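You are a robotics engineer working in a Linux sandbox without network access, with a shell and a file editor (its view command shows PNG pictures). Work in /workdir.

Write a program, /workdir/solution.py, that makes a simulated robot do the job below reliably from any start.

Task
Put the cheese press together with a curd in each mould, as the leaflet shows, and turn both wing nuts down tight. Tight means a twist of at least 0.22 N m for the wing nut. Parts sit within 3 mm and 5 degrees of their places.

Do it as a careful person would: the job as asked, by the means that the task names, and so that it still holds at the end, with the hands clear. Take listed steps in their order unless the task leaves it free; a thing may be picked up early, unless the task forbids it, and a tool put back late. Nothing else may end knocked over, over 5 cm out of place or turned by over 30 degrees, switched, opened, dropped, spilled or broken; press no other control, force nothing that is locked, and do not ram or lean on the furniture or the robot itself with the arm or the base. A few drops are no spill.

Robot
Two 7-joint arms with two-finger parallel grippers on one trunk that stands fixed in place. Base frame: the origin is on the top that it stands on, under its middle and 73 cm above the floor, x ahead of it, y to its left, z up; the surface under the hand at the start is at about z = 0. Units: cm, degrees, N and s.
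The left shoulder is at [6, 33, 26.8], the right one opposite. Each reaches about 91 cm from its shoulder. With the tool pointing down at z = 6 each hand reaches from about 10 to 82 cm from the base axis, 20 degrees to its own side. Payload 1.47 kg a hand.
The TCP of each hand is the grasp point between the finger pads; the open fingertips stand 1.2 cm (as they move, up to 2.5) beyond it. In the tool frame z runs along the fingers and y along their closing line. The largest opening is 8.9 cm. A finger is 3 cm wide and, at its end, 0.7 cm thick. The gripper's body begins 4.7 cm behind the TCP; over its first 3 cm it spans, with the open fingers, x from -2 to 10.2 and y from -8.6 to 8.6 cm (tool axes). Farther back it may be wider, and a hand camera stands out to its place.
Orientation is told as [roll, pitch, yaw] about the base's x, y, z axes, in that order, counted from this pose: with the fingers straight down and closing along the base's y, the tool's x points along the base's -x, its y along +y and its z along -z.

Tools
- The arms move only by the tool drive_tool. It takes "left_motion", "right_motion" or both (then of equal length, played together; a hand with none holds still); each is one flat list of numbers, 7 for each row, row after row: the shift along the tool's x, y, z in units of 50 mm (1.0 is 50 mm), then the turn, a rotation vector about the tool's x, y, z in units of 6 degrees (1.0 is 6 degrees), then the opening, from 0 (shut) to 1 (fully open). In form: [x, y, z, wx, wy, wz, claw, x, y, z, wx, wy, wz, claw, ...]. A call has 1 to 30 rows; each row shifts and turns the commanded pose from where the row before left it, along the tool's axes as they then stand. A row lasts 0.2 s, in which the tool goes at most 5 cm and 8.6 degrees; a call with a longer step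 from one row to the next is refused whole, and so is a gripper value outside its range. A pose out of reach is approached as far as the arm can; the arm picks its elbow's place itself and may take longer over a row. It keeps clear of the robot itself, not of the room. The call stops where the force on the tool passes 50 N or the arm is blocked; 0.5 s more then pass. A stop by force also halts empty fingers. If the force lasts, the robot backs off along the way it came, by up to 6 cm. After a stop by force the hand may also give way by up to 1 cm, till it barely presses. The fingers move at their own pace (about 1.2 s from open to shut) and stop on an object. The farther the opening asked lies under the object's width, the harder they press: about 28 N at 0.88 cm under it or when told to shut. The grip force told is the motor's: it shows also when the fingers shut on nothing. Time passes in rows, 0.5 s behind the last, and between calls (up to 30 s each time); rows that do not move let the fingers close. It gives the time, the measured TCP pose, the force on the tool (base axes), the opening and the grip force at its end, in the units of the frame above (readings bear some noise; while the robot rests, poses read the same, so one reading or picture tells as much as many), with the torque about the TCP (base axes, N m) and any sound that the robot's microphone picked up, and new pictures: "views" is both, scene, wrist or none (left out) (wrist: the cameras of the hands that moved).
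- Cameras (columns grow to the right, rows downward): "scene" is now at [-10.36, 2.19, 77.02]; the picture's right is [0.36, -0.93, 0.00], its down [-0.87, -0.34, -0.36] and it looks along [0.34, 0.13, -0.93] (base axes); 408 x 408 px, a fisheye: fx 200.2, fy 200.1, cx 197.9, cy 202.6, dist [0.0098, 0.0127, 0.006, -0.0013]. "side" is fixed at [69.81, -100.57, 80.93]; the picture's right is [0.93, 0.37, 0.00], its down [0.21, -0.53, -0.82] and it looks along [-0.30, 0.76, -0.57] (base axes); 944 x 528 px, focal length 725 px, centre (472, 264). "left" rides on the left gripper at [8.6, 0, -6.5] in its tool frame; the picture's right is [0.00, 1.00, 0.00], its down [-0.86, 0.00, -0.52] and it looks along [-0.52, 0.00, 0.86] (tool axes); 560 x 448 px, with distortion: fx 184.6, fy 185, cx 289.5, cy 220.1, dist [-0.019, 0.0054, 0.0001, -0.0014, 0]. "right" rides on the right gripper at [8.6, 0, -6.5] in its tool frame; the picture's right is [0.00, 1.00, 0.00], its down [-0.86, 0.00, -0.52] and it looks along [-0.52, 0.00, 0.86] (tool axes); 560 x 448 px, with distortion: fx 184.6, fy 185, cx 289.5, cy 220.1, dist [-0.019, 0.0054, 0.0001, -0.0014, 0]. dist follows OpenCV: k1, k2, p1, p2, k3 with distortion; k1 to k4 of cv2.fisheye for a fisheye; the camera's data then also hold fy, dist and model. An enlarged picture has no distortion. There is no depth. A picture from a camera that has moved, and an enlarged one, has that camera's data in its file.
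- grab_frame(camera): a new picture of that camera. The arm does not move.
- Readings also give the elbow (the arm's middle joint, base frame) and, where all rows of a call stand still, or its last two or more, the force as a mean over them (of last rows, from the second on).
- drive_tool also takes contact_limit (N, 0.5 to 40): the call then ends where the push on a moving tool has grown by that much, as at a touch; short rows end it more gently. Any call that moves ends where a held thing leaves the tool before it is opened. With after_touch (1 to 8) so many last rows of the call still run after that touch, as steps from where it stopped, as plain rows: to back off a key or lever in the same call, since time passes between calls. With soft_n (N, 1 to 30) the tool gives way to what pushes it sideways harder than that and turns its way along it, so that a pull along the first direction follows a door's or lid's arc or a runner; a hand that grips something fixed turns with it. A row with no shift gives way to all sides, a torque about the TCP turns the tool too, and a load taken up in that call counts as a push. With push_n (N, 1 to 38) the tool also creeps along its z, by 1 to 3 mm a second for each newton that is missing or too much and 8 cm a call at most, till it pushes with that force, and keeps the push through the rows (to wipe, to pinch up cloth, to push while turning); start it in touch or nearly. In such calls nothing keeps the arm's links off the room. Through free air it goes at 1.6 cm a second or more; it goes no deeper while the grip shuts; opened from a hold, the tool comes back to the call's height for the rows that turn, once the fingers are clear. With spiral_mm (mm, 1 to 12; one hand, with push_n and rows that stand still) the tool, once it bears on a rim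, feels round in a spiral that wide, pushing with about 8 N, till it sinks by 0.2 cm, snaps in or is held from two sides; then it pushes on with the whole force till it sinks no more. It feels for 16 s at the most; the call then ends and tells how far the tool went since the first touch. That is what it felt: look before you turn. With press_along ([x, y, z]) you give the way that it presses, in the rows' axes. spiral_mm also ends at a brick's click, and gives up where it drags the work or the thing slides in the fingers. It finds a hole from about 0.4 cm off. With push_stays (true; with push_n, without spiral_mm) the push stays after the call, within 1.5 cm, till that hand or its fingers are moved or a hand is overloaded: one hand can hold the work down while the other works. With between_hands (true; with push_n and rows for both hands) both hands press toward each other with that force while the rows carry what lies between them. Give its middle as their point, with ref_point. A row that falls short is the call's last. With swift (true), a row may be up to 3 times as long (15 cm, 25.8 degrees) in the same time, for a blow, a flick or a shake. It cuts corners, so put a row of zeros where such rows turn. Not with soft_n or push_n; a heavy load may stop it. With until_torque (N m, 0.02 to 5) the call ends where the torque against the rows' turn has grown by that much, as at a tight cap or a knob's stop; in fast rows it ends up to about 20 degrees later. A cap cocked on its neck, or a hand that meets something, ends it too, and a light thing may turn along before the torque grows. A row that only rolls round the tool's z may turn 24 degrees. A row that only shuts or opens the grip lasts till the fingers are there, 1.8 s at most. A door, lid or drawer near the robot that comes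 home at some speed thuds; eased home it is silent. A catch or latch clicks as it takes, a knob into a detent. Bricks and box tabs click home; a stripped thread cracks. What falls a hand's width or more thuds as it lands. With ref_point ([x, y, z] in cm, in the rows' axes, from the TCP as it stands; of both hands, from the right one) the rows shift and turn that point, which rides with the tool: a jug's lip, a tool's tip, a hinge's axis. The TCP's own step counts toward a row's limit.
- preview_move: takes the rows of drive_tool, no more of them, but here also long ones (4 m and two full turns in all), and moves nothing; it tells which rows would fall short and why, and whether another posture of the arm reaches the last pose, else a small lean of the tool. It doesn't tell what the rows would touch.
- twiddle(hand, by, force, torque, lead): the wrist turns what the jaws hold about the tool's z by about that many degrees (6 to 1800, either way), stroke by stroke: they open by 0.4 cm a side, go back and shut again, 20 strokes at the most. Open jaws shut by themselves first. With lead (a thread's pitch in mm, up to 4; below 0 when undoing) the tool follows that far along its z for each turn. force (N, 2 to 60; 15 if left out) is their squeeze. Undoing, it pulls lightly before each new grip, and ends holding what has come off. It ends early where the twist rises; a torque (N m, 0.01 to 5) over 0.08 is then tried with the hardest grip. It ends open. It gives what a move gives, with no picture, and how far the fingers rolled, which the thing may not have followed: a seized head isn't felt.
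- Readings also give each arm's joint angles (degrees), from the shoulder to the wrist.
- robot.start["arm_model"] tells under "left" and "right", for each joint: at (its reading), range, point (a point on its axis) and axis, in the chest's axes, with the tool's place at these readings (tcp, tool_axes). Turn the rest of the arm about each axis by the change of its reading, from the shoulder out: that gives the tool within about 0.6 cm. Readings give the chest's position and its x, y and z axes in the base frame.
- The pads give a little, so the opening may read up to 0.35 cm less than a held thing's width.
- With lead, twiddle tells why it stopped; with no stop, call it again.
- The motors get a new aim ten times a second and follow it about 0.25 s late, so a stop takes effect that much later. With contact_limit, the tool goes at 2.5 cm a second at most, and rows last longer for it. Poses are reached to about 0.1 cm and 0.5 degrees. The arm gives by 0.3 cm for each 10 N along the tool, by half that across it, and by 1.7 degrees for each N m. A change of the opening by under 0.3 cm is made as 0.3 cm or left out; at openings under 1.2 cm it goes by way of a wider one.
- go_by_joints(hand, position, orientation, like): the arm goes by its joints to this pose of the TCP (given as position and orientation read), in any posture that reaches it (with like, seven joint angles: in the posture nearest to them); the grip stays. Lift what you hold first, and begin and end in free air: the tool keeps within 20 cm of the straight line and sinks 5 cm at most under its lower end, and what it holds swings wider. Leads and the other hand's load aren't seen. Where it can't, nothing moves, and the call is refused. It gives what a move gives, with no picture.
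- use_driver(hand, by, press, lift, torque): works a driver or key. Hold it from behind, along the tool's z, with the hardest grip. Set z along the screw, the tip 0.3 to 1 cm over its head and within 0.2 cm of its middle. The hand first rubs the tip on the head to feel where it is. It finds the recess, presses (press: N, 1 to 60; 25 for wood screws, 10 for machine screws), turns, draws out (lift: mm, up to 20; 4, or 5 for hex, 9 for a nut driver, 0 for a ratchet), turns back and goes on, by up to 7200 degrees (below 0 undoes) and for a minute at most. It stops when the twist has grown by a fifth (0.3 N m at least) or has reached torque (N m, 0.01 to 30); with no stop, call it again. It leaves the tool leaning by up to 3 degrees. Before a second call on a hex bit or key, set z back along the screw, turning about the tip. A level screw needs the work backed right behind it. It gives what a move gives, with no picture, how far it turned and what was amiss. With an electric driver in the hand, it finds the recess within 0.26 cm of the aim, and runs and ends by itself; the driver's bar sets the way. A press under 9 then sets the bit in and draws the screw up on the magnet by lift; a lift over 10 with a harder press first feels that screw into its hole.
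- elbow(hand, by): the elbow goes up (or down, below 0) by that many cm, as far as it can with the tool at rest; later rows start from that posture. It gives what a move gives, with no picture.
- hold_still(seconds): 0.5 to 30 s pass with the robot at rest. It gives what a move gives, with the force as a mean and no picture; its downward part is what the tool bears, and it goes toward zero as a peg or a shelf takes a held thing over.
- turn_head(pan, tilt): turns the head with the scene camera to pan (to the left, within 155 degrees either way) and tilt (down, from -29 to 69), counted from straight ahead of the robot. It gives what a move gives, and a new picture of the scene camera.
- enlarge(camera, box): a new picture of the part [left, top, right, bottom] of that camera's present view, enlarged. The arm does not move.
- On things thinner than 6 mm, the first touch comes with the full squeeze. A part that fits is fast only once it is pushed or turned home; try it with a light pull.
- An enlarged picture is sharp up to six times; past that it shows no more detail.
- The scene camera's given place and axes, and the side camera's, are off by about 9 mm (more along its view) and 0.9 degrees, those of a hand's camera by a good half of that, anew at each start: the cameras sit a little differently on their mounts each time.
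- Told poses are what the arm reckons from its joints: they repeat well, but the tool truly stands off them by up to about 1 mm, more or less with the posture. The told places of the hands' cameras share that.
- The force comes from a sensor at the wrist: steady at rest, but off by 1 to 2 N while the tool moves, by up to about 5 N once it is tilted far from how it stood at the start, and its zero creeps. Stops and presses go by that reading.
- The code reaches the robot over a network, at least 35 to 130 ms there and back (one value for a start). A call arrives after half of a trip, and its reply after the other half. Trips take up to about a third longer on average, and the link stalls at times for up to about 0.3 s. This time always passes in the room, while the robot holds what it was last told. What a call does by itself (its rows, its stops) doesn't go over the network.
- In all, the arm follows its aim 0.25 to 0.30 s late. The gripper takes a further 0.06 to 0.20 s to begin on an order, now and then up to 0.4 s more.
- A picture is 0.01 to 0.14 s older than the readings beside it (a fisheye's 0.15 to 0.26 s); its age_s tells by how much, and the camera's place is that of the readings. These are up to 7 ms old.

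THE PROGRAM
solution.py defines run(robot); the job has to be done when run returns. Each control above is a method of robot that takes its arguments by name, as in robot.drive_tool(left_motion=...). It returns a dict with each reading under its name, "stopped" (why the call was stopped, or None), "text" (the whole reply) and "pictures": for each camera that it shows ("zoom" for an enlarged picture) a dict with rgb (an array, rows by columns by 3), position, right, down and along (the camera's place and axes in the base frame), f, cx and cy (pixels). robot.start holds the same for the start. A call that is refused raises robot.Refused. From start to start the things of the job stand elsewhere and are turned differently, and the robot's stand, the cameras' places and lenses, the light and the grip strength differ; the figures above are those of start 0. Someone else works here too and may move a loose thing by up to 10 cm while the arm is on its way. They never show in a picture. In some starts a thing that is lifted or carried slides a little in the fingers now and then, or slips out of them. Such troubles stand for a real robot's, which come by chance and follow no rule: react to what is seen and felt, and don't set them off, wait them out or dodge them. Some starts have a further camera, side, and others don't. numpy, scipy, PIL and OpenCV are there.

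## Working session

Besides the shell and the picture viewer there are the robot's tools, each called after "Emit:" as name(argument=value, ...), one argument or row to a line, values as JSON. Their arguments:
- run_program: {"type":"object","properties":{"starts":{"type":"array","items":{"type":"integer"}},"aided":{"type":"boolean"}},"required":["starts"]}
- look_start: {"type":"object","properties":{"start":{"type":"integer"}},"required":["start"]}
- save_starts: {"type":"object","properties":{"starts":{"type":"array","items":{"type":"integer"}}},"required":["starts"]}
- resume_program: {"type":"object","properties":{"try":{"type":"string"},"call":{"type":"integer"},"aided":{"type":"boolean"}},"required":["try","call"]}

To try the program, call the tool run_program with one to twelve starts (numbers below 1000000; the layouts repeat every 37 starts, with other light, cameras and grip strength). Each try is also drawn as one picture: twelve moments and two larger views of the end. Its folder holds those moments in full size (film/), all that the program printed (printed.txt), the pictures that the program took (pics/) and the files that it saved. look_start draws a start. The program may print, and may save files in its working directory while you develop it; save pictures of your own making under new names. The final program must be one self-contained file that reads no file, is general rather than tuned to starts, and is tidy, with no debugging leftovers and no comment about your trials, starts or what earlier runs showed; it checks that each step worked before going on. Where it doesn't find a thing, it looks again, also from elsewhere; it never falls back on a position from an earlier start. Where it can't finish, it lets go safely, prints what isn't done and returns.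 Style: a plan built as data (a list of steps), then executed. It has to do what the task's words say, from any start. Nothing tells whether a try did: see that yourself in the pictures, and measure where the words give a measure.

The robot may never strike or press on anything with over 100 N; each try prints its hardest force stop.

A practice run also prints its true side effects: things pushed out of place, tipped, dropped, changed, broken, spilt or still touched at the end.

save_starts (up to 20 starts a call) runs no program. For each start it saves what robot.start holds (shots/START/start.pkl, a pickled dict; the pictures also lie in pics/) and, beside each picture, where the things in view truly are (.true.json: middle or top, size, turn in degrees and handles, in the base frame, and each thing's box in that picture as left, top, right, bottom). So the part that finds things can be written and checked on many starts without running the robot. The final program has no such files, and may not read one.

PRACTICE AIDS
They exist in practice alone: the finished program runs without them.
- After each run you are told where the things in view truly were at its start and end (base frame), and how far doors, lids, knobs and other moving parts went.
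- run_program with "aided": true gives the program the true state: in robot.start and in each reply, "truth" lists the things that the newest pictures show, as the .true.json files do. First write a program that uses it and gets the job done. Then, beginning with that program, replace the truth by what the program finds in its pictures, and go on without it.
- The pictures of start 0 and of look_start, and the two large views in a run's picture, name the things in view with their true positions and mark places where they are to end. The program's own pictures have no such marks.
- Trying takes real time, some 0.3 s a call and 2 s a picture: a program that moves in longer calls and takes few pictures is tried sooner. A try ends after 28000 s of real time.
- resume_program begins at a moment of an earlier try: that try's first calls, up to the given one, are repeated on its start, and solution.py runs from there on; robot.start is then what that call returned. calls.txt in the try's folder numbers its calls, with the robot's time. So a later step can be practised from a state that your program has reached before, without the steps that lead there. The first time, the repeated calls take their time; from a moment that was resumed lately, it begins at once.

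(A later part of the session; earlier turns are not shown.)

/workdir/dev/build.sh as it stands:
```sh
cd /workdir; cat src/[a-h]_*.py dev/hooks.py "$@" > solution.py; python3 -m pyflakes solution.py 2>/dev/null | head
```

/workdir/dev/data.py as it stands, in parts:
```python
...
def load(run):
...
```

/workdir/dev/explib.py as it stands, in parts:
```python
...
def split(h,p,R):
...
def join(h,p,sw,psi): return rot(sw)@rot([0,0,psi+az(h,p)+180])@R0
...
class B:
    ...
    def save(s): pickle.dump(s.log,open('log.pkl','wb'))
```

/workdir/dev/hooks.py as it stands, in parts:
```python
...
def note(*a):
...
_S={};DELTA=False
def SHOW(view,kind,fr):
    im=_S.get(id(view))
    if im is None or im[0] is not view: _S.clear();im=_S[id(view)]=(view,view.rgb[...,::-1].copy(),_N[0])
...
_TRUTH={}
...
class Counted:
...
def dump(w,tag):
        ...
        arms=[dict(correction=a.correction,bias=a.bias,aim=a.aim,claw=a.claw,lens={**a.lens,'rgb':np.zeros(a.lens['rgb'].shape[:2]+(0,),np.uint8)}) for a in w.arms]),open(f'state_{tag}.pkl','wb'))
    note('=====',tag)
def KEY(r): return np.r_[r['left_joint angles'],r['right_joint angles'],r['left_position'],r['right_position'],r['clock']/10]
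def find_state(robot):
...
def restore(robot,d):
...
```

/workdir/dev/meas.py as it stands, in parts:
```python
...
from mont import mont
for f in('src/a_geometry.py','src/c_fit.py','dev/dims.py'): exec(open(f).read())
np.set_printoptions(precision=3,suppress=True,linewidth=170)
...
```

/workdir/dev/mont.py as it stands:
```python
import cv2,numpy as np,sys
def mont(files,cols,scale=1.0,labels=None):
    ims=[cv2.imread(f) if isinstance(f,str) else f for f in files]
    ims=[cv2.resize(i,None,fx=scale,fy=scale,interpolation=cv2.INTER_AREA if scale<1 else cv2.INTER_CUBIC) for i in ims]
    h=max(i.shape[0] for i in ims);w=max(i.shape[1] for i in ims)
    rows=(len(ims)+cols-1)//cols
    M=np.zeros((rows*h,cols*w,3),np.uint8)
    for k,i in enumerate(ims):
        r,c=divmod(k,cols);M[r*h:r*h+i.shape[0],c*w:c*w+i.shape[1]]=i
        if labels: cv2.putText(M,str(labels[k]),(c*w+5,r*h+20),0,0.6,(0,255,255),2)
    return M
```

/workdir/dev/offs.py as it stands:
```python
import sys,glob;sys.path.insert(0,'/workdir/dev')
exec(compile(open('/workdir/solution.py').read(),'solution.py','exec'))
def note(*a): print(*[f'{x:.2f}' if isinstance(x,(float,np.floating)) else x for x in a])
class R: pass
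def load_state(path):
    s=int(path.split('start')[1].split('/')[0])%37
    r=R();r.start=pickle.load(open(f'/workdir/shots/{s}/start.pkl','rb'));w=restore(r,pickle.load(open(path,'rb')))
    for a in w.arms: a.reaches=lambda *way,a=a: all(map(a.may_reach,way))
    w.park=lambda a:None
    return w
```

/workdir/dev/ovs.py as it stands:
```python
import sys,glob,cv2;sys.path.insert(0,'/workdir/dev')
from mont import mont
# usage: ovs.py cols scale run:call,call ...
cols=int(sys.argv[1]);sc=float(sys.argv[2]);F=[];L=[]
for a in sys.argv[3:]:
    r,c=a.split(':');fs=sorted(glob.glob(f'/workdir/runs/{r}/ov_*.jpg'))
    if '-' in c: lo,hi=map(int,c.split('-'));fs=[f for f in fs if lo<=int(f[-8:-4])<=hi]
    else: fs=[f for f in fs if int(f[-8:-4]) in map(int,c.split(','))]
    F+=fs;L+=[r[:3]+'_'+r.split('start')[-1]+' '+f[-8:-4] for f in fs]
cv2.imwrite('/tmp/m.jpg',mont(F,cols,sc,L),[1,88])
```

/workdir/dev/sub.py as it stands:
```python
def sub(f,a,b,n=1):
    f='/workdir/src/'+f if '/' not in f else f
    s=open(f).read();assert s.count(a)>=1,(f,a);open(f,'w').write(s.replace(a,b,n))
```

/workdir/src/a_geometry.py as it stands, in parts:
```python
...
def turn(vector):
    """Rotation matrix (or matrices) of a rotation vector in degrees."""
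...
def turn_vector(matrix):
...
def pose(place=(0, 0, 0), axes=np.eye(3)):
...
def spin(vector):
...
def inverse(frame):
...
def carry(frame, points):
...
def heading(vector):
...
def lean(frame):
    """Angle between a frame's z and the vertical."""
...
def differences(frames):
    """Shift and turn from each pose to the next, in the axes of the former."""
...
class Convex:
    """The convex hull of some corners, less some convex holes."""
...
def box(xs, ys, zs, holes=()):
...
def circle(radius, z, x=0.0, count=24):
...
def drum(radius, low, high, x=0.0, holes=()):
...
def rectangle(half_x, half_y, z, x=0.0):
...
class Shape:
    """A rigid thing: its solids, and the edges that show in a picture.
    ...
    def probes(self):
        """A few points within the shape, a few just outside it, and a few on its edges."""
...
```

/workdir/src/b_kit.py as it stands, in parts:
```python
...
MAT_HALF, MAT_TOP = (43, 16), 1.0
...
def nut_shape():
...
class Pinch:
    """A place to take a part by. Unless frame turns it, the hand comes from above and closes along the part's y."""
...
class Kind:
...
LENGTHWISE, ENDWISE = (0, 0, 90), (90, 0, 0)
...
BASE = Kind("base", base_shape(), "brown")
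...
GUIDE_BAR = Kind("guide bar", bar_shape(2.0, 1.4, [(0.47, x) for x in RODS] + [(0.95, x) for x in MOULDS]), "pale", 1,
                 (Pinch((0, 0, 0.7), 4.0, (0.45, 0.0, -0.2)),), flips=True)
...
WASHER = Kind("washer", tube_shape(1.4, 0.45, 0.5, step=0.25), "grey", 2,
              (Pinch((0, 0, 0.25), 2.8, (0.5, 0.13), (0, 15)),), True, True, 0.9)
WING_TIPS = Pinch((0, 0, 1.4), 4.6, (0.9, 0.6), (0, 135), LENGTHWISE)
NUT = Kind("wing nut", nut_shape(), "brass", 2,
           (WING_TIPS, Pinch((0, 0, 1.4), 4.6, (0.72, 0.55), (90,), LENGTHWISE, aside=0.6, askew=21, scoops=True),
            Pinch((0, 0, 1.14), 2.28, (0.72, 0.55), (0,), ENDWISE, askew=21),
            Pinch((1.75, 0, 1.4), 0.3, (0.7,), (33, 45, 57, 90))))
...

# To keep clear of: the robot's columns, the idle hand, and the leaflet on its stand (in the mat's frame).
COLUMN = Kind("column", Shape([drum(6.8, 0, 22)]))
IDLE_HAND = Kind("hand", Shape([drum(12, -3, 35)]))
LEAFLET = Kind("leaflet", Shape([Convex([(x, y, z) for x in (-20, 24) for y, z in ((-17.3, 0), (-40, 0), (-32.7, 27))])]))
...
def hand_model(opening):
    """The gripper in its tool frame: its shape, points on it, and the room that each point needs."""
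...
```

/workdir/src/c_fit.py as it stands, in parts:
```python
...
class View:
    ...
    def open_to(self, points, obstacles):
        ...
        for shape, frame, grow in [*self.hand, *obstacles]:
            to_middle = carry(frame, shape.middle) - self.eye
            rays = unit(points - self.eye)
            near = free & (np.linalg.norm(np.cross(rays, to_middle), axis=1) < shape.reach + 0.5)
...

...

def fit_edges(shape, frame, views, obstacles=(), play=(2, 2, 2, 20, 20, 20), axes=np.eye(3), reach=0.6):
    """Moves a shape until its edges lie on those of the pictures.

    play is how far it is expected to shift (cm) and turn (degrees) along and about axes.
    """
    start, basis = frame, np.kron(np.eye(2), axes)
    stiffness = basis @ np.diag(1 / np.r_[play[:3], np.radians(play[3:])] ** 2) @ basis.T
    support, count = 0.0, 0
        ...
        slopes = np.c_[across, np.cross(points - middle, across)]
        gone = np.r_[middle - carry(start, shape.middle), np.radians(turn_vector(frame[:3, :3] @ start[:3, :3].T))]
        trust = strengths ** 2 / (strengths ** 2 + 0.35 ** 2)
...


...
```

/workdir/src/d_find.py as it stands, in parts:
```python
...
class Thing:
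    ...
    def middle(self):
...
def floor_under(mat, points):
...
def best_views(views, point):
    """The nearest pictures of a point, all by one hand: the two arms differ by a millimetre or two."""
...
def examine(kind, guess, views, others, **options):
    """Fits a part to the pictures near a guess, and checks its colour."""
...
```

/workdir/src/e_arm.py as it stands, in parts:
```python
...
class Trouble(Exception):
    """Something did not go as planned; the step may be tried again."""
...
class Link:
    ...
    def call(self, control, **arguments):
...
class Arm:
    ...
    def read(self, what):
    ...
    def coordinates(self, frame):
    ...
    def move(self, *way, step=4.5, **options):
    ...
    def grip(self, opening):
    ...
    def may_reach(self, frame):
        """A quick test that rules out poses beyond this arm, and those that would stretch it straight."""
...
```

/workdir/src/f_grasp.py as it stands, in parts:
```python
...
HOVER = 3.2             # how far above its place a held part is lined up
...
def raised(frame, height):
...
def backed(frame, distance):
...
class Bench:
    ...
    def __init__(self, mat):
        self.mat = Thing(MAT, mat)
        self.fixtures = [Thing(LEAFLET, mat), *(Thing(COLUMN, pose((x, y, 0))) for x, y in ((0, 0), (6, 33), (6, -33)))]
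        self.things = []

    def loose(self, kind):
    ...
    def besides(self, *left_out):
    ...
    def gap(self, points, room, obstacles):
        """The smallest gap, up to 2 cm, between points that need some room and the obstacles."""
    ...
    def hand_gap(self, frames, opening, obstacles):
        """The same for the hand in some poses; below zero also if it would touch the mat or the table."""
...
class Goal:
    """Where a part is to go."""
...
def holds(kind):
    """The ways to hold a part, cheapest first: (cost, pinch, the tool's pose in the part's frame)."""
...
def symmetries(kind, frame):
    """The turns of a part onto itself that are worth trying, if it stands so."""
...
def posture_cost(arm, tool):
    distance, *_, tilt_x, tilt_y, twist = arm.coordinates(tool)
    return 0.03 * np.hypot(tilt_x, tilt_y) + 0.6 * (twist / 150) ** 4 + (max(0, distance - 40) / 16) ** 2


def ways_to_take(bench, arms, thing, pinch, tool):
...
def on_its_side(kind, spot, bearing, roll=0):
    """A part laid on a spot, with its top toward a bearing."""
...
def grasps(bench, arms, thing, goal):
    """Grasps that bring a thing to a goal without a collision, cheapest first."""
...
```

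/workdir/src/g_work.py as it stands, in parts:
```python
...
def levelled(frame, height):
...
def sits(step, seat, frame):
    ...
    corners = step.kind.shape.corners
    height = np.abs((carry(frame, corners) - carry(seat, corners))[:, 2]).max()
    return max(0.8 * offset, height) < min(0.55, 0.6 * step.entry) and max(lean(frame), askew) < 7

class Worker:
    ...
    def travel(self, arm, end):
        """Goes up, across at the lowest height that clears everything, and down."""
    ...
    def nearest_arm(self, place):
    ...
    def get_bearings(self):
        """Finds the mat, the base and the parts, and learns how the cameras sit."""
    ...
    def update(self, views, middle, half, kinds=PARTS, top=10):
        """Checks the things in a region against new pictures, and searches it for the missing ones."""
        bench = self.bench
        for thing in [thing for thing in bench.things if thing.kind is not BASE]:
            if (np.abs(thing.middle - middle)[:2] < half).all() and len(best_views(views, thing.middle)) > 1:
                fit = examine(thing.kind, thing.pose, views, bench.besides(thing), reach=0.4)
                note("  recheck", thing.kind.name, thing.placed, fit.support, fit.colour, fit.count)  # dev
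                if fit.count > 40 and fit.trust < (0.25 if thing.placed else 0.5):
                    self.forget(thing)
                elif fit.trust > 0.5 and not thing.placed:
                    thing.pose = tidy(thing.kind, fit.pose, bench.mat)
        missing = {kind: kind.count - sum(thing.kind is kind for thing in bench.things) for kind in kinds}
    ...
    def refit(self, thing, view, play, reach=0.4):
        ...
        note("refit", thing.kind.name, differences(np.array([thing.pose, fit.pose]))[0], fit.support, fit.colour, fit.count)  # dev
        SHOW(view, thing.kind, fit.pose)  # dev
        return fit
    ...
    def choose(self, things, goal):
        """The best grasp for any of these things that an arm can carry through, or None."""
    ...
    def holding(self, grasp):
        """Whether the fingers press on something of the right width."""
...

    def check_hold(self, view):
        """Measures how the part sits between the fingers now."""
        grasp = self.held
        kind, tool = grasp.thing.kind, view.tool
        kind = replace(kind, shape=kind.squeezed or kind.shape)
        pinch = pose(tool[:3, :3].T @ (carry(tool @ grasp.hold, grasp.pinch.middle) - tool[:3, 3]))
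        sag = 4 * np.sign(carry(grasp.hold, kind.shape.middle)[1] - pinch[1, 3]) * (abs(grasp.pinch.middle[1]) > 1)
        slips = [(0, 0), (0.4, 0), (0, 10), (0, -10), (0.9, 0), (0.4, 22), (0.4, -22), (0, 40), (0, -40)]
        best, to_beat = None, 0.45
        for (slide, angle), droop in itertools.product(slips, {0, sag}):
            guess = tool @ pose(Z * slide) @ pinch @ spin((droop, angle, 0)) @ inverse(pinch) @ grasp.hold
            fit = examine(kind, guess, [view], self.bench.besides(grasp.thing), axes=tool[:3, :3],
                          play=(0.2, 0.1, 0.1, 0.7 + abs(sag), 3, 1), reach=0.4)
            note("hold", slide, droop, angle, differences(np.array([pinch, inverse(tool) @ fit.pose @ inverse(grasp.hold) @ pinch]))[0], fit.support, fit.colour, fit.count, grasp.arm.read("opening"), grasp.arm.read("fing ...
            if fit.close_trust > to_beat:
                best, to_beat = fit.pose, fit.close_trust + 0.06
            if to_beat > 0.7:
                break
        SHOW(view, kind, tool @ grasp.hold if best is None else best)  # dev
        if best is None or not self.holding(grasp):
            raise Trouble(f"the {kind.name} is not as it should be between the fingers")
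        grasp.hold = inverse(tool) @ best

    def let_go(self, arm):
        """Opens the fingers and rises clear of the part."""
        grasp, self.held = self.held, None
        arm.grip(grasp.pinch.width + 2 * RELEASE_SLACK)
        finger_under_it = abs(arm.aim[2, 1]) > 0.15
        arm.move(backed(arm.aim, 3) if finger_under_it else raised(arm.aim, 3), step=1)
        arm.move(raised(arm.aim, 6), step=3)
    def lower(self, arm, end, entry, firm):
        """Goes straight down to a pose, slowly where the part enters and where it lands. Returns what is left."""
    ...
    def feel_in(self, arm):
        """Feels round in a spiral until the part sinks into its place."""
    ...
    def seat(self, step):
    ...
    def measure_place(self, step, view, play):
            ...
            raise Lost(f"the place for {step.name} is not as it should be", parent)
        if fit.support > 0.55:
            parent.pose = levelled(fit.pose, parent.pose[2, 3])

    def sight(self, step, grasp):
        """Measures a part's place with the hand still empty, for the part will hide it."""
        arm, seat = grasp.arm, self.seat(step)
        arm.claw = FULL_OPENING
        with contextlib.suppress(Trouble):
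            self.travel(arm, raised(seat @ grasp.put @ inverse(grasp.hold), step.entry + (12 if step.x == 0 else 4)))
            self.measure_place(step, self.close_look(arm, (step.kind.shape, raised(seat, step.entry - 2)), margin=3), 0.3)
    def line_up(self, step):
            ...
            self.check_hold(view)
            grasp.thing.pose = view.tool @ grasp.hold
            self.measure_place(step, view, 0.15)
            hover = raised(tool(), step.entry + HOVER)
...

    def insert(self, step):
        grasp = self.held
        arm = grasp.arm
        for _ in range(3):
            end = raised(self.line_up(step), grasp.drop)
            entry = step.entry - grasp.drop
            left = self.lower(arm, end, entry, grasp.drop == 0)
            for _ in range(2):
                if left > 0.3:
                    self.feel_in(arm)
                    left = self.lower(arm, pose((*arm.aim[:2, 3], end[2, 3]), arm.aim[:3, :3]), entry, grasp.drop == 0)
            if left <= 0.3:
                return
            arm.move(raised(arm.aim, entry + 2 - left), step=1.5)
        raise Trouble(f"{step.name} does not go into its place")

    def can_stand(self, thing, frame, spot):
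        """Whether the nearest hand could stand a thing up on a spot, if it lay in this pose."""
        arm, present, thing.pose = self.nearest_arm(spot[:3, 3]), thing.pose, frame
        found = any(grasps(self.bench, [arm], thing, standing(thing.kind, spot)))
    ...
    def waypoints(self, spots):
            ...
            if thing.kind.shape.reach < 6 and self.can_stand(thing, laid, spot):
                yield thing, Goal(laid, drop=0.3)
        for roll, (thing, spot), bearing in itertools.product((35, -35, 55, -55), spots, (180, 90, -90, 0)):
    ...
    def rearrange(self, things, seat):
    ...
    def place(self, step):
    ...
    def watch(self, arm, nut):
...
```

View /tmp/m.jpg

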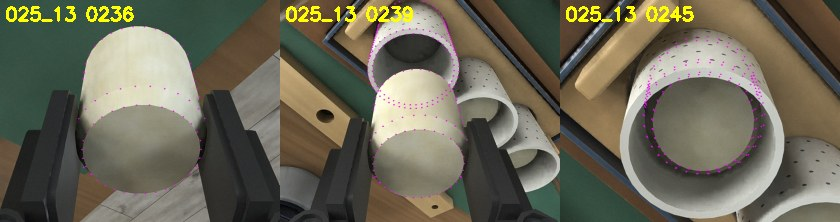

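```bash
cd /workdir && python3 dev/ovs.py 2 0.9 025_start15:88,99 025_start27:84,95
```

```text
(no output)
```

View /tmp/m.jpg

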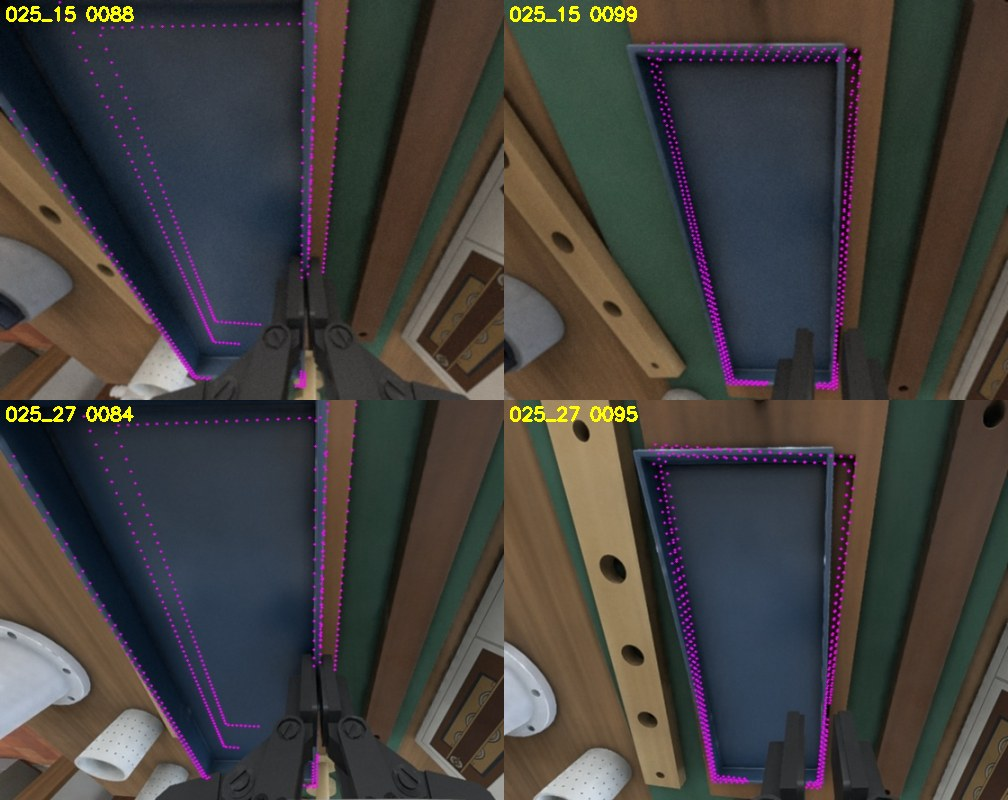

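```bash
cd /workdir && python3 - <<'E'
exec(open('dev/sub.py').read())
sub('c_fit.py','''def fit_edges(shape, frame, views, obstacles=(), play=(2, 2, 2, 20, 20, 20), axes=np.eye(3), reach=0.6):
    """Moves a shape until its edges lie on those of the pictures.

    play is how far it is expected to shift (cm) and turn (degrees) along and about axes.
    """
    start, basis = frame, np.kron(np.eye(2), axes)
''','''def fit_edges(shape, frame, views, obstacles=(), play=(2, 2, 2, 20, 20, 20), axes=np.eye(3), pivot=None, reach=0.6):
    """Moves a shape until its edges lie on those of the pictures.

    play is how far it is expected to shift (cm) and turn (degrees) along and about axes through its point pivot.
    """
    start, basis, pivot = frame, np.kron(np.eye(2), axes), shape.middle if pivot is None else pivot
''')
sub('c_fit.py','''        middle = carry(frame, shape.middle)
''','''        middle = carry(frame, pivot)
''')
sub('c_fit.py','middle - carry(start, shape.middle)','middle - carry(start, pivot)')
s=open('src/g_work.py').read()
a=s.index('    def check_hold');b=s.index('    def let_go(')
s=s[:a]+'''    def check_hold(self, view):
        """Measures how the part sits between the fingers now.

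        A part that is held off its middle sags, but levels again as it lands: so its sag is not counted.
        """
        grasp = self.held
        kind, tool = grasp.thing.kind, view.tool
        kind = replace(kind, shape=kind.squeezed or kind.shape)
        pinch = pose(carry(grasp.hold, grasp.pinch.middle))
        sag = 5 * np.sign(carry(grasp.hold, kind.shape.middle)[1] - pinch[1, 3]) * (abs(grasp.pinch.middle[1]) > 1)
        slips = [(0, 0), (0.4, 0), (0, 10), (0, -10), (0.9, 0), (0.4, 22), (0.4, -22), (0, 40), (0, -40)]
        best, to_beat = None, 0.45
        for (slide, angle), droop in itertools.product(slips, {0.6 * sag, 1.4 * sag}):
            guess = tool @ pose(Z * slide) @ pinch @ spin((droop, angle, 0)) @ inverse(pinch) @ grasp.hold
            fit = examine(kind, guess, [view], self.bench.besides(grasp.thing), axes=tool[:3, :3],
                          pivot=grasp.pinch.middle, play=(0.2, 0.1, 0.08, 0.7 + abs(sag), 3, 1), reach=0.4)
            note("hold", slide, droop, angle, differences(np.array([pinch, inverse(tool) @ fit.pose @ inverse(grasp.hold) @ pinch]))[0], fit.support, fit.colour, fit.count, grasp.arm.read("opening"), grasp.arm.read("finger_force"))  # dev
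            if fit.close_trust > to_beat:
                best, to_beat = fit.pose, fit.close_trust + 0.06
            if to_beat > 0.7:
                break
        SHOW(view, kind, tool @ grasp.hold if best is None else best, "held")  # dev
        if best is None or not self.holding(grasp):
            raise Trouble(f"the {kind.name} is not as it should be between the fingers")
        slip = inverse(tool @ pinch) @ best @ inverse(grasp.hold) @ pinch
        grasp.thing.pose = best
        grasp.hold = pinch @ pose(slip[:3, 3], turn(turn_vector(slip[:3, :3]) * [not sag, 1, 1])) @ inverse(pinch) @ grasp.hold

'''+s[b:]
s=s.replace('''            grasp.thing.pose = view.tool @ grasp.hold
''','')
a=s.index('    def insert');b=s.index('    def can_stand(')
s=s[:a]+'''    def insert(self, step):
        """Lowers the held part into its place, and feels for the way in where it catches on the rim."""
        grasp = self.held
        arm, entry, firm = grasp.arm, step.entry - grasp.drop, grasp.drop == 0
        enough = 0.9 if entry < 0.8 else 0.5 if firm else 1.0
        for _ in range(3):
            end = raised(self.line_up(step), grasp.drop)
            for attempt in range(4):
                left = self.lower(arm, pose((*arm.aim[:2, 3], end[2, 3]), arm.aim[:3, :3]), entry, firm)
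                if left < enough:
                    return
                if left > entry - 0.6 or attempt == 2:
                    if step.kind.squeezed or attempt == 3:
                        break
                    self.feel_in(arm)
            arm.move(raised(arm.aim, max(0, entry + 2 - left)), step=1.5)
        raise Trouble(f"{step.name} does not go into its place")

'''+s[b:]
s=s.replace('''    height = np.abs((carry(frame, corners) - carry(seat, corners))[:, 2]).max()
''','''    height = (carry(frame, corners) - carry(seat, corners))[:, 2].max()
''')
s=s.replace('''        if fit.support > 0.55:
            parent.pose = levelled(fit.pose, parent.pose[2, 3])
''','''        if fit.support > 0.55:
            self.follow_press(parent, fit.pose)

    def follow_press(self, part, seen):
        """Takes note that a part of the press is seen in a new pose. The press can slide on the mat, as a whole."""
        change = levelled(seen, part.pose[2, 3]) @ inverse(part.pose)
        for thing in self.built.values():
            thing.pose = change @ thing.pose
''')
s=s.replace('''        bench = self.bench
        for thing in [thing for thing in bench.things if thing.kind is not BASE]:
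''','''        bench = self.bench
        if self.built and len(best_views(views, self.built["base"].middle)) > 1:
            base = self.built["base"]
            fit = examine(BASE, base.pose, views, bench.besides(base), play=(1, 1, 0.05, 0.01, 0.01, 5), reach=1.2)
            note("  base", differences(np.array([base.pose, fit.pose]))[0], fit.support, fit.count)  # dev
            if fit.support > 0.55 and fit.count > 150:
                self.follow_press(base, fit.pose)
        for thing in [thing for thing in bench.things if thing.kind is not BASE]:
''')
s=s.replace('SHOW(view, thing.kind, fit.pose)  # dev','SHOW(view, thing.kind, fit.pose, "placed" if thing.placed else "loose")  # dev')
open('src/g_work.py','w').write(s)
h=open('dev/hooks.py').read()
h=h.replace('def SHOW(view,kind,fr):\n','''def SHOW(view,kind,fr,tag=''):
    mid=carry(fr,kind.shape.middle);ax=turn(Z*heading(view.tool[:3,0]));T=_TRUTH.get('now',[])
    if T:
        arm=_W.arms[view.side<0];REC.append(dict(call=_N[0],kind=kind.name,tag=tag,pose=fr,mid=mid,tool=view.tool,aim=arm.aim,side=view.side,truth=[{k:t[k] for k in('name','centre','yaw','tilt')} for t in T],corr=arm.correction))
''').replace("_S={};","REC=[];_S={};").replace("    note('=====',tag)","    note('=====',tag)\n    if REC: pickle.dump(REC,open('rec.pkl','wb'))")
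open('dev/hooks.py','w').write(h)
E
cat > /tmp/t.py <<'E'
exec(open('/workdir/dev/offs.py').read())
w=load_state('/workdir/runs/025_start6/state_t2.pkl')
g=w.bench.loose(GUIDE_BAR)[0];print(g.pose,lean(g.pose),w.bench.mat.pose[:3,3])
for c,p,tool in holds(GUIDE_BAR):
    for sy in symmetries(GUIDE_BAR,g.pose):
        at=g.pose@sy@tool
        _,pts,room=hand_model(5.0);P=carry(at,pts)
        print(c,round(lean(at)),[a.may_reach(at) for a in w.arms],[a.coordinates(at).round() for a in w.arms],(P[:,2]-room-floor_under(w.bench.mat,P)).min().round(2))
w=load_state('/workdir/runs/025_start27/state_t3.pkl')
for n in w.bench.loose(NUT): print(n.pose,n.middle,lean(n.pose))
print([(t.kind.name,t.middle.round(1)) for t in w.bench.things if t.kind in(BASE,WASHER)])
E
bash dev/build.sh dev/r7.py; python3 /tmp/t.py; bash dev/lg.sh 025_start1 "===== 17" 150 | head -n 10
```

```text
[[-0.   -0.89 -0.46 19.82]
 [ 1.   -0.   -0.    2.65]
 [-0.   -0.46  0.89  0.93]
 [ 0.    0.    0.    1.  ]] 27.63168549014509 [36.53  3.96  0.  ]
0.0 152 [np.True_, np.False_] [array([ 33., -67.,   3.,   0., -28., -23.]), array([  38.,   71.,    3.,    0.,  -28., -161.])] -0.2
0.0 152 [np.False_, np.True_] [array([ 33., -67.,   3.,   0., -28., 157.]), array([ 38.,  71.,   3.,   0., -28.,  19.])] -0.2
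0.0 152 [np.False_, np.True_] [array([ 33., -67.,   3.,   0., -28., 157.]), array([ 38.,  71.,   3.,   0., -28.,  19.])] -0.2
0.0 152 [np.True_, np.False_] [array([ 33., -67.,   3.,   0., -28., -23.]), array([  38.,   71.,    3.,    0.,  -28., -161.])] -0.2
0.6 152 [np.True_, np.False_] [array([ 33., -68.,   4.,   0., -28., -22.]), array([  38.,   71.,    4.,    0.,  -28., -161.])] 0.2
0.6 152 [np.False_, np.True_] [array([ 33., -68.,   4.,   0., -28., 158.]), array([ 38.,  71.,   4.,   0., -28.,  19.])] 0.2
0.6 152 [np.False_, np.True_] [array([ 33., -68.,   4.,   0., -28., 158.]), array([ 38.,  71.,   4.,   0., -28.,  19.])] 0.2
0.6 152 [np.True_, np.False_] [array([ 33., -68.,   4.,   0., -28., -22.]), array([  38.,   71.,    4.,    0.,  -28., -161.])] 0.2
1.2 152 [np.True_, np.False_] [array([ 33., -68.,   4.,   0., -28., -22.]), array([  38.,   71.,    4.,    0.,  -28., -161.])] 0.38
1.2 152 [np.False_, np.True_] [array([ 33., -68.,   4.,   0., -28., 158.]), array([ 38.,  71.,   4.,   0., -28.,  19.])] 0.38
1.2 152 [np.False_, np.True_] [array([ 33., -68.,   4.,   0., -28., 158.]), array([ 38.,  71.,   4.,   0., -28.,  19.])] 0.38
1.2 152 [np.True_, np.False_] [array([ 33., -68.,   4.,   0., -28., -22.]), array([  38.,   71.,    4.,    0.,  -28., -161.])] 0.38
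[[ -0.83   0.27   0.48  39.31]
 [  0.55   0.44   0.71 -55.56]
 [ -0.02   0.86  -0.52   2.37]
 [  0.     0.     0.     1.  ]] [ 39.86 -54.76   1.78] 121.02375404957496
[('base', array([ 35.7, -25.8,  10.2])), ('washer', array([ 35.9, -40. ,  17.4])), ('washer', array([ 35.4, -11.6,  17.4]))]
 834.1 #530 ===== 17
 841.6 #533 grasp right wing nut 13.53 [ 44.04 7.78 3.47 -0.46 0.09 -108.39] [ 30.89 17.23 3.44 -15.5 -57.96 -32.2 ] [-1.4 0. 1.6] 6.40 0.15
 845.8 #536 refit wing nut [ 0.01 -0. 0.07 -0.01 -0.21 0.62] 0.92 0.97 96
 853.9 #539 surface True -0.10 [-0.3 0. 0.8]
 856.7 #541 gripped False 4.49 27.9 [-0.3 0.3 0.5] [0.01 0.02 0.02]
 859.2 #544 hold 0 0 0 [ 0.12 0.07 -0.02 -0.18 -0.87 0.25] 0.96 0.98 96 4.49 27.7
 859.2 #544 TROUBLE the right hand has no free way
 859.2 #544 ===== t6
 868.6 #550 grasp right wing nut 13.53 [ 43.94 7.49 3.48 0.44 -0.09 -108.56] [ 30.89 17.23 3.44 -15.5 -57.96 -32.2 ] [-1.4 0. 1.6] 6.40 0.15
 871.8 #553 refit wing nut [ 0.01 -0.02 -0.11 -0.85 -0.09 0.21] 0.92 0.97 96
```

```bash
cd /workdir && cat > /tmp/t.py <<'E'
exec(open('/workdir/dev/offs.py').read())
w=load_state('/workdir/runs/025_start6/state_t2.pkl')
g=w.bench.loose(GUIDE_BAR)[0];seat=w.seat(PLAN[13])
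print([(x.arm.name,round(x.cost,1)) for x in grasps(w.bench,w.arms,g,Goal(seat,10,0))])
c,p,tool=holds(GUIDE_BAR)[2]
at=g.pose@tool
for t in w.bench.besides(g):
    gp=w.bench.hand_gap([backed(at,d) for d in (0,1.2,3,6,9)],5.0,[t])
    if gp<1.5: print(t.kind.name,t.middle,gp)
print(w.bench.hand_gap([backed(at,d) for d in (0,1.2)],5.0,[g]))
E
python3 /tmp/t.py; grep -a "preview" runs/025_start6/out.txt | tail -n 3 | cut -c1-250; python3 -c "
import pickle,numpy as np
s=pickle.load(open('/workdir/shots/0/start.pkl','rb'))['arm_model']['right']
print({k:(v if k!='joints' else '') for k,v in s.items()} if isinstance(s,dict) else s)
for j in s.get('joints',[]): print(j)
" | cut -c1-200
```

```text
[]
column [ 0.  0. 11.] -3.667186609979211
0.49999999999999467
 247.9 #161   preview left hand would fall short: row 17, 18, 19, 20, 21, 22 (row 17: the arm would meet the other arm; short by 1.4 cm and 1.0 degrees; another posture of 
 247.9 #162   preview left hand would fall short: row 17, 18, 19, 20, 21, 22 (row 17: the arm would meet the other arm; short by 4.1 cm and 4.0 degrees; another posture of 
 247.9 #163   preview left hand would fall short: row 17, 18, 19, 20, 21, 22 (row 17: the arm would meet the other arm; short by 4.1 cm and 4.0 degrees; another posture of 
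{'at': [64.15, -29.57, -25.2, 119.72, -12.15, 87.51, -137.58], 'range': [[-175.0, 175.0], [-116.0, 118.0], [-175.0, 175.0], [-3.0, 181.0], [-175.0, 175.0], [-95.0, 178.0], [-175.0, 175.0]], 'point': [
```

View /workdir/shots/6/pics/000_side.png

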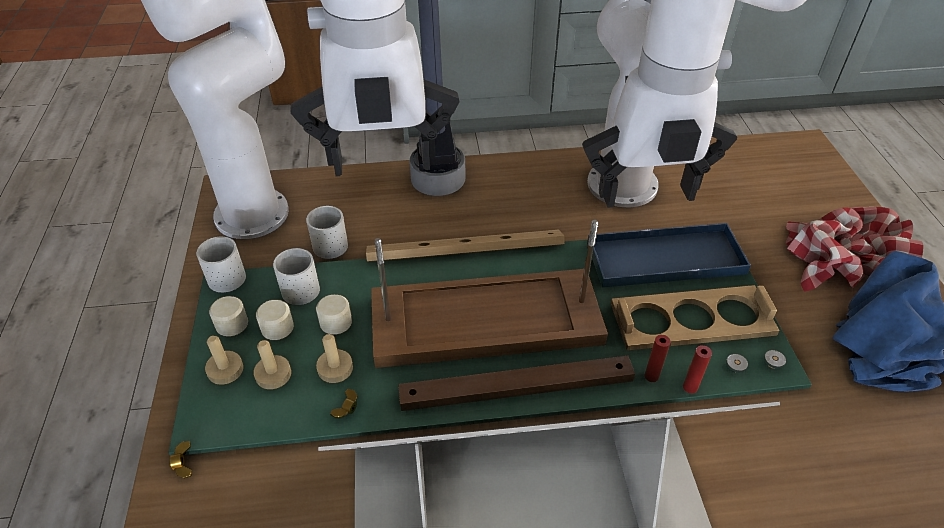

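```bash
cd /workdir && ls runs/025_start6/film | tail -n 4; python3 -c "
from PIL import Image
im=Image.open('runs/025_start6/film.png');print(im.size)
w,h=im.size;im.crop((0,int(h*0.6),w,h)).convert('RGB').save('/tmp/m.jpg',quality=88)"
```

```text
08_308s.png
09_380s.png
10_474s.png
11_585s.png
(1280, 1000)
```

View /tmp/m.jpg

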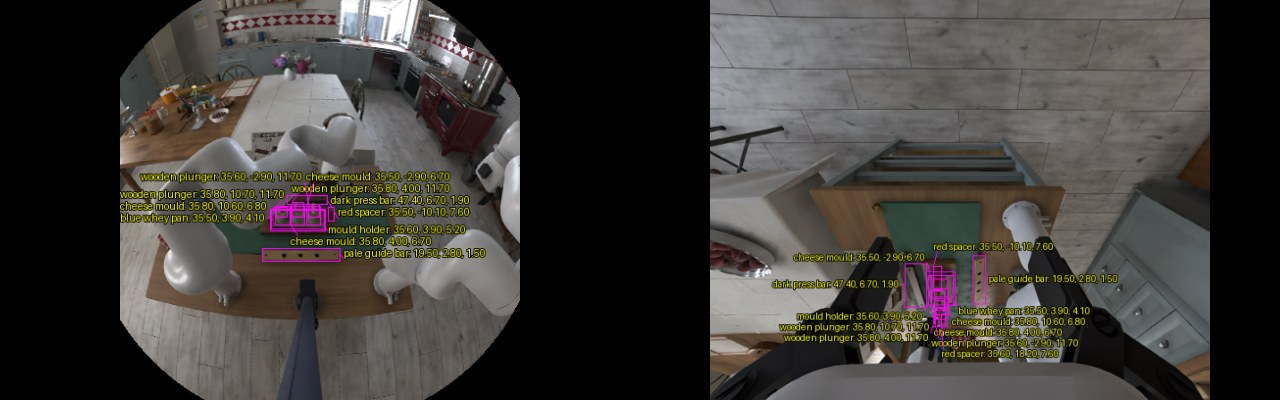

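```bash
cd /workdir && python3 - <<'E'
import cv2,json,glob,numpy as np
T=[]
for s in range(37):
    f=f'shots/{s}/pics/000_side.png'
    try: d=json.load(open(f[:-3]+'json'))
    except: continue
    im=cv2.imread(f);R=np.array([d['right'],d['down'],d['along']])
    def P(p):
        q=R@(np.array(p)-d['position']);return (q[:2]/q[2]*d['f']+[d['cx'],d['cy']]).astype(int)
    for z in (0,5,10,15,20,25,30):
        for x in (-5,0,5): cv2.circle(im,tuple(P((x,0,z)).tolist()),1,(0,255,255),-1)
    u=P((0,0,14));im=cv2.copyMakeBorder(im,200,200,200,200,0)
    T.append((s,np.round(d['position']),im[u[1]+200-130:u[1]+200+110,u[0]+200-80:u[0]+200+80]))
print([(s,p.tolist()) for s,p,_ in T[:7]])
cv2.imwrite('/tmp/m.jpg',np.hstack([t for _,_,t in T[:7]]))
E
```

```text
[(0, [70.0, -101.0, 81.0]), (1, [93.0, 76.0, 134.0]), (2, [98.0, 95.0, 113.0]), (3, [105.0, 103.0, 89.0]), (4, [118.0, -45.0, 131.0]), (5, [106.0, 10.0, 80.0]), (6, [102.0, -6.0, 83.0])]
```

View /tmp/m.jpg

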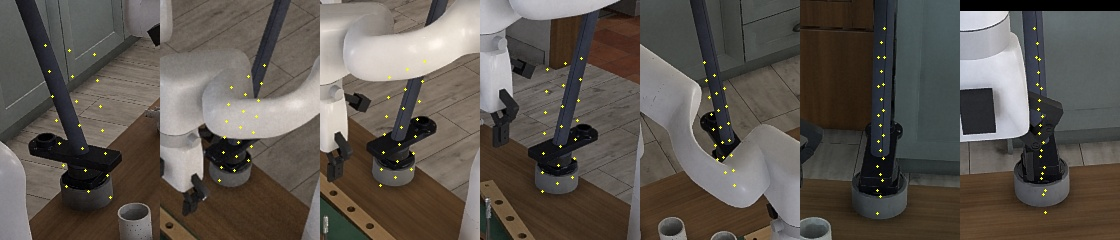

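```bash
cd /workdir && python3 - <<'E'
exec(open('dev/sub.py').read())
sub('b_kit.py','''# To keep clear of: the robot's columns, the idle hand, and the leaflet on its stand (in the mat's frame).
COLUMN = Kind("column", Shape([drum(6.8, 0, 22)]))
''','''# To keep clear of: the arms' columns, the head's mast, the idle hand, and the leaflet on its stand (in the mat's frame).
COLUMN = Kind("column", Shape([drum(6.8, 0, 22)]))
MAST = Kind("mast", Shape([box((-10, 7.5), (-4.5, 4.5), (0, 13)), Convex(np.r_[rectangle(2, 2, 12), rectangle(2, 2, 62, -14)])]))
''')
sub('f_grasp.py','''[Thing(LEAFLET, mat), *(Thing(COLUMN, pose((x, y, 0))) for x, y in ((0, 0), (6, 33), (6, -33)))]''','''[Thing(LEAFLET, mat), Thing(MAST, pose()), *(Thing(COLUMN, pose((6, y, 0))) for y in (33, -33))]''')
sub('f_grasp.py','''    distance, *_, tilt_x, tilt_y, twist = arm.coordinates(tool)
    return 0.03 * np.hypot(tilt_x, tilt_y) + 0.6 * (twist / 150) ** 4 + (max(0, distance - 40) / 16) ** 2
''','''    distance, *_, tilt_x, tilt_y, twist = arm.coordinates(tool)
    folded = max(0, 25 - arm.coordinates(backed(tool, 24.7))[0])
    return 0.03 * np.hypot(tilt_x, tilt_y) + 0.6 * (twist / 150) ** 4 + (max(0, distance - 40) / 16) ** 2 + (folded / 6) ** 2
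''')
sub('b_kit.py','''WING_TIPS = Pinch((0, 0, 1.4), 4.6, (0.9, 0.6), (0, 135), LENGTHWISE)
NUT = Kind("wing nut", nut_shape(), "brass", 2,
           (WING_TIPS, Pinch((0, 0, 1.4), 4.6, (0.72, 0.55), (90,), LENGTHWISE, aside=0.6, askew=21, scoops=True),
''','''WING_TIPS = Pinch((0, 0, 1.4), 4.6, (0.9, 0.6), (0, 135), LENGTHWISE)
NUT = Kind("wing nut", nut_shape(), "brass", 2,
           (WING_TIPS, Pinch((0, 0, 1.4), 4.6, (0.72, 0.55, 0.4), (90, 120), LENGTHWISE, aside=0.6, askew=21, scoops=True),
''')
sub('g_work.py','yield thing, Goal(laid, drop=0.3)','yield thing, Goal(laid, drop=0.6)')
E
bash dev/build.sh dev/r7.py
cat > dev/mc.py <<'E'
exec(open('/workdir/dev/offs.py').read())
def note(*a): pass
rng=np.random.default_rng(int(sys.argv[2]) if len(sys.argv)>2 else 0)
CL={'mould':(3,[(90,0),(180,0)]),'curd':(7,[(90,0)]),'plunger':(10,[(106.5,0)]),'spacer':(12,[(90,0)]),'washer':(16,[(0,0),(90,0)]),'guide bar':(13,[(90,0)]),'press bar':(14,[(90,0)]),'wing nut':(18,[(90,18),(122,0),(180,0)]),'mould holder':(1,[(90,0),(180,0)]),'pan':(0,[(180,0)])}
for name in sys.argv[1].split(','):
  i,poses=CL[name];step=PLAN[i]
  for tilt,roll in poses:
    res=[];t0=time.time()
    for k in range(10):
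        run=['025_start2','025_start15','025_start1'][k%3]
        w=load_state(f'/workdir/runs/{run}/state_{i:02d}.pkl');b=w.bench;th=b.loose(step.kind)[0]
        b.things=[t for t in b.things if t is th or t.kind is not th.kind or t.placed]
        while 1:
            p=b.mat.pose[:3,3]+[rng.uniform(-21,15),rng.uniform(-47,47),0]
            f=pose(p,turn(Z*rng.uniform(0,360))@turn(X*tilt)@turn(Z*roll))@pose(-th.kind.shape.middle)
            C=carry(f,th.kind.shape.corners);fl=floor_under(b.mat,C)
            if fl.min()!=fl.max(): continue
            f=raised(f,fl[0]-C[:,2].min())
            if b.gap(carry(f,np.r_[th.kind.shape.corners,th.kind.shape.probes[0]]),0,b.besides(th))>0.3: break
        th.pose=f;m0=th.middle-b.mat.pose[:3,3];log=''
        def shift(thing,goal):
            g=w.choose([thing],goal)
            if g:
                sp=goal.pose@g.put;thing.pose=sp if lean(sp)>45 else levelled(sp,MAT_TOP)
                if thing.kind is NUT and 45<lean(sp): thing.pose=on_its_side(NUT,pose((*thing.middle[:2],1)),heading(sp[:3,2]),18)
            return g is not None
        w.shift=shift;seat=w.seat(step)
        try:
            for n in range(5):
                if w.choose([th],Goal(seat,step.entry+HOVER,step.kind.drop,3 if step.kind is NUT else 62)): log=str(n);break
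                w.rearrange([th],seat)
            else: log='LOOP'
        except Trouble as t: log=f'FAIL{n}({m0[0]:.0f},{m0[1]:.0f};{heading(f[:3,2]):.0f};gap{b.gap(carry(f,th.kind.shape.corners),0,b.besides(th)):.1f})'
        res.append(log)
    print(name,tilt,roll,' '.join(res),round(time.time()-t0),flush=True)
E
(timeout 560 python3 dev/mc.py "wing nut,washer,spacer,curd" > /tmp/a.txt 2>&1 & timeout 560 python3 dev/mc.py "mould,plunger,guide bar,press bar" > /tmp/b.txt 2>&1; wait); cat /tmp/a.txt /tmp/b.txt
```

```text
wing nut 90 18 1 1 1 2 1 1 1 FAIL0(-18,31;-167;gap1.5) 1 1 26
wing nut 122 0 2 2 FAIL0(13,-4;-177;gap2.0) 2 2 FAIL0(10,45;-105;gap2.0) 2 2 FAIL0(-20,22;131;gap2.0) 2 72
wing nut 180 0 FAIL0(-19,32;-66;gap2.0) FAIL0(-1,-23;-3;gap2.0) FAIL0(11,-26;-45;gap2.0) FAIL0(-11,8;109;gap1.4) FAIL0(8,6;14;gap1.3) FAIL0(-6,30;136;gap2.0) FAIL0(14,-12;109;gap1.9) FAIL0(0,33;-38;gap2.0) FAIL0(-6,39;-74;gap2.0) FAIL0(9,-8;-151;gap1.4) 117
washer 0 0 0 FAIL0(2,-21;0;gap2.0) 0 0 0 0 0 0 0 0 3
washer 90 0 FAIL0(3,20;-30;gap2.0) FAIL0(-7,39;112;gap2.0) FAIL0(-0,-29;99;gap2.0) FAIL0(-2,-39;-97;gap2.0) FAIL0(-0,-46;-172;gap2.0) FAIL0(14,8;25;gap2.0) FAIL0(-14,16;-20;gap2.0) FAIL0(-18,-0;178;gap2.0) FAIL0(5,-39;52;gap1.1) FAIL0(10,-3;-121;gap2.0) 3
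spacer 90 0 0 FAIL0(8,-1;-94;gap0.5) FAIL0(-14,44;-162;gap2.0) 0 0 0 0 0 0 0 20
curd 90 0 FAIL0(4,-19;-174;gap0.5) 1 0 1 0 1 0 0 0 0 23
mould 90 0 1 0 0 2 1 0 0 1 1 2 19
mould 180 0 FAIL0(10,-24;-39;gap0.7) FAIL0(3,20;-30;gap0.9) 1 FAIL0(-0,-46;-172;gap2.0) 1 1 1 1 1 1 24
plunger 106.5 0 FAIL0(6,33;-40;gap2.0) FAIL0(4,30;-97;gap2.0) 0 0 FAIL0(-2,29;-91;gap2.0) FAIL0(-8,-31;51;gap2.0) 0 0 FAIL0(-1,-46;167;gap2.0) 0 17
guide bar 90 0 FAIL0(-14,42;-31;gap0.4) FAIL0(-14,44;152;gap0.5) FAIL0(1,-29;-48;gap1.7) FAIL0(-8,-26;11;gap2.0) FAIL0(-7,20;-7;gap1.7) FAIL0(-11,41;-81;gap2.0) FAIL0(-7,-24;16;gap2.0) FAIL0(13,-44;-66;gap2.0) FAIL0(-20,16;-11;gap2.0) FAIL0(-14,40;-18;gap2.0) 3
press bar 90 0 FAIL0(-12,26;-177;gap2.0) FAIL0(9,-47;150;gap2.0) FAIL0(9,25;-2;gap1.0) FAIL0(-7,20;165;gap2.0) FAIL0(-11,44;142;gap1.9) FAIL0(-18,-37;-142;gap2.0) FAIL0(-19,44;98;gap2.0) FAIL0(-14,-38;30;gap2.0) FAIL0(10,2;178;gap2.0) FAIL0(-7,24;158;gap2.0) 2
```

```bash
cd /workdir
cat > dev/r8.py <<'E'
def rd(arm,tag):
    t=arm.link.reply['text']
    note(tag,round(arm.pose[2,3],2),round(arm.coordinates(arm.pose)[5],1),'F',arm.read('force'),'M',arm.link.reply[arm.name+'_moment'],arm.read('opening'),[l for l in t.split('\n') if 'sound' in l or 'hear' in l],arm.link.reply['stopped'] and 'STOP')
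def run(robot):
    global _W
    robot=Counted(robot);d=find_state(robot)
    _W=w=restore(robot,d) if d else Worker(robot)
    try:
        if not d:
            w.get_bearings();dump(w,'00');bad=0
            while bad<8:
                w.adopt(PLAN)
                todo=[(i,s) for i,s in enumerate(PLAN,1) if s.name not in w.built]
                if not todo: break
                i,s=todo[0]
                try:
                    w.place(s);dump(w,f'{i:02d}')
                except Trouble as t:
                    bad+=1;note('TROUBLE',t);dump(w,f't{bad}');w.recover(t)
            return
        for n in (2,1):
            nut=w.built[f'wing nut {n}'];arm=w.nearest_arm(nut.middle);arm.claw=5.8
            w.travel(arm,raised(w.wing_grip(arm,nut),3));nut.pose=w.watch(arm,nut);arm.move(w.wing_grip(arm,nut),step=1)
            for k in range(8):
                if w.stroke(arm,nut,0.07,6)>0.06 : break
            arm.roll(arm.coordinates(arm.aim)[5]-arm.coordinates(w.wing_grip(arm,nut))[5]);nut.pose=w.watch(arm,nut);arm.move(w.wing_grip(arm,nut),step=1)
            w.link.call('hold_still',seconds=0.6);rd(arm,'open');arm.grip(3.6);w.link.call('hold_still',seconds=0.6);rd(arm,'shut');m0=arm.read('moment')[2]
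            a0=arm.pose
            for k in range(14):
                arm.roll(5,5);w.link.call('hold_still',seconds=0.6);rd(arm,'turn')
                if arm.read('moment')[2]-m0>0.3: break
            w.link.call('hold_still',seconds=3);rd(arm,'wait')
            nut.pose=pose(nut.pose[:3,3],arm.pose[:3,:3]@a0[:3,:3].T@nut.pose[:3,:3])
            arm.grip(5.8);rd(arm,'open');nut.pose=w.watch(arm,nut);note('nut',nut.pose[:3,3])
            arm.move(raised(arm.aim,5),step=2);dump(w,f'u{n}')
    except Exception: note(traceback.format_exc()[-700:])
    note('real',time.time()-_T0)
E
bash dev/build.sh dev/r8.py
```

```text
(no output)
```

Emit:
resume_program(
  try="025_start2",
  call=740,
)

```text
start 2: the program ran to its end; ended at 1180 s after 109 calls; force stops 0; side effects: none; picture: runs/026_start2/film.png
truly, at the start (base frame, cm): blue whey pan middle [26.0, 34.5, 2.0], turned -90.0 degrees; mould holder middle [38.8, 34.5, 2.7], turned -90.0 degrees; cheese mould middle [21.4, -17.9, 4.3], turned -46.0 degrees; curd round middle [31.3, -17.9, 3.1], turned 8.0 degrees; wooden plunger middle [42.8, -25.3, 4.6], turned -5.0 degrees; cheese mould middle [24.5, -26.5, 4.3], turned -90.0 degrees; curd round middle [33.5, -24.6, 3.1], turned -102.0 degrees; wooden plunger middle [49.8, -25.4, 4.6], turned -164.0 degrees; cheese mould middle [24.5, -35.0, 4.3], turned -90.0 degrees; curd round middle [33.2, -35.0, 3.1], turned -90.0 degrees; wooden plunger middle [41.5, -35.0, 4.6], turned -90.0 degrees; pale guide bar middle [17.3, 5.0, 0.7], turned -92.0 degrees; dark press bar middle [47.5, 4.0, 1.9], turned -90.0 degrees; red spacer middle [48.0, 31.0, 5.0], turned -90.0 degrees; thick washer middle [48.0, 43.0, 2.1], turned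 -90.0 degrees; red spacer middle [48.0, 25.5, 5.0], turned -90.0 degrees
truly, at the end (base frame, cm): blue whey pan middle [35.6, 3.7, 4.1], turned -91.0 degrees; mould holder middle [35.6, 3.8, 5.2], turned -90.0 degrees; cheese mould middle [35.6, 4.0, 6.7], turned -50.0 degrees; curd round middle [35.6, 10.4, 6.0], turned 31.0 degrees; wooden plunger middle [35.6, 3.9, 11.7], turned -2.0 degrees; cheese mould middle [35.7, -3.0, 6.7], turned -88.0 degrees; curd round middle [35.8, -3.1, 6.0], turned -101.0 degrees; wooden plunger middle [35.7, 10.4, 11.7], turned -164.0 degrees; cheese mould middle [35.6, 10.5, 6.7], turned -80.0 degrees; curd round middle [35.5, 4.1, 6.0], turned -88.0 degrees; wooden plunger middle [35.8, -2.9, 11.7], turned -93.0 degrees; pale guide bar middle [35.8, 3.8, 12.3], turned -90.0 degrees; dark press bar middle [35.7, 3.8, 16.2], turned -90.0 degrees; red spacer middle [35.6, -10.3, 7.6], turned -91.0 degrees; thick washer middle [35.7, 18.1, 17.3], turned -87.0 degrees; red spacer middle [35.8, 18.0, 7.6], turned -69.0 degrees
```

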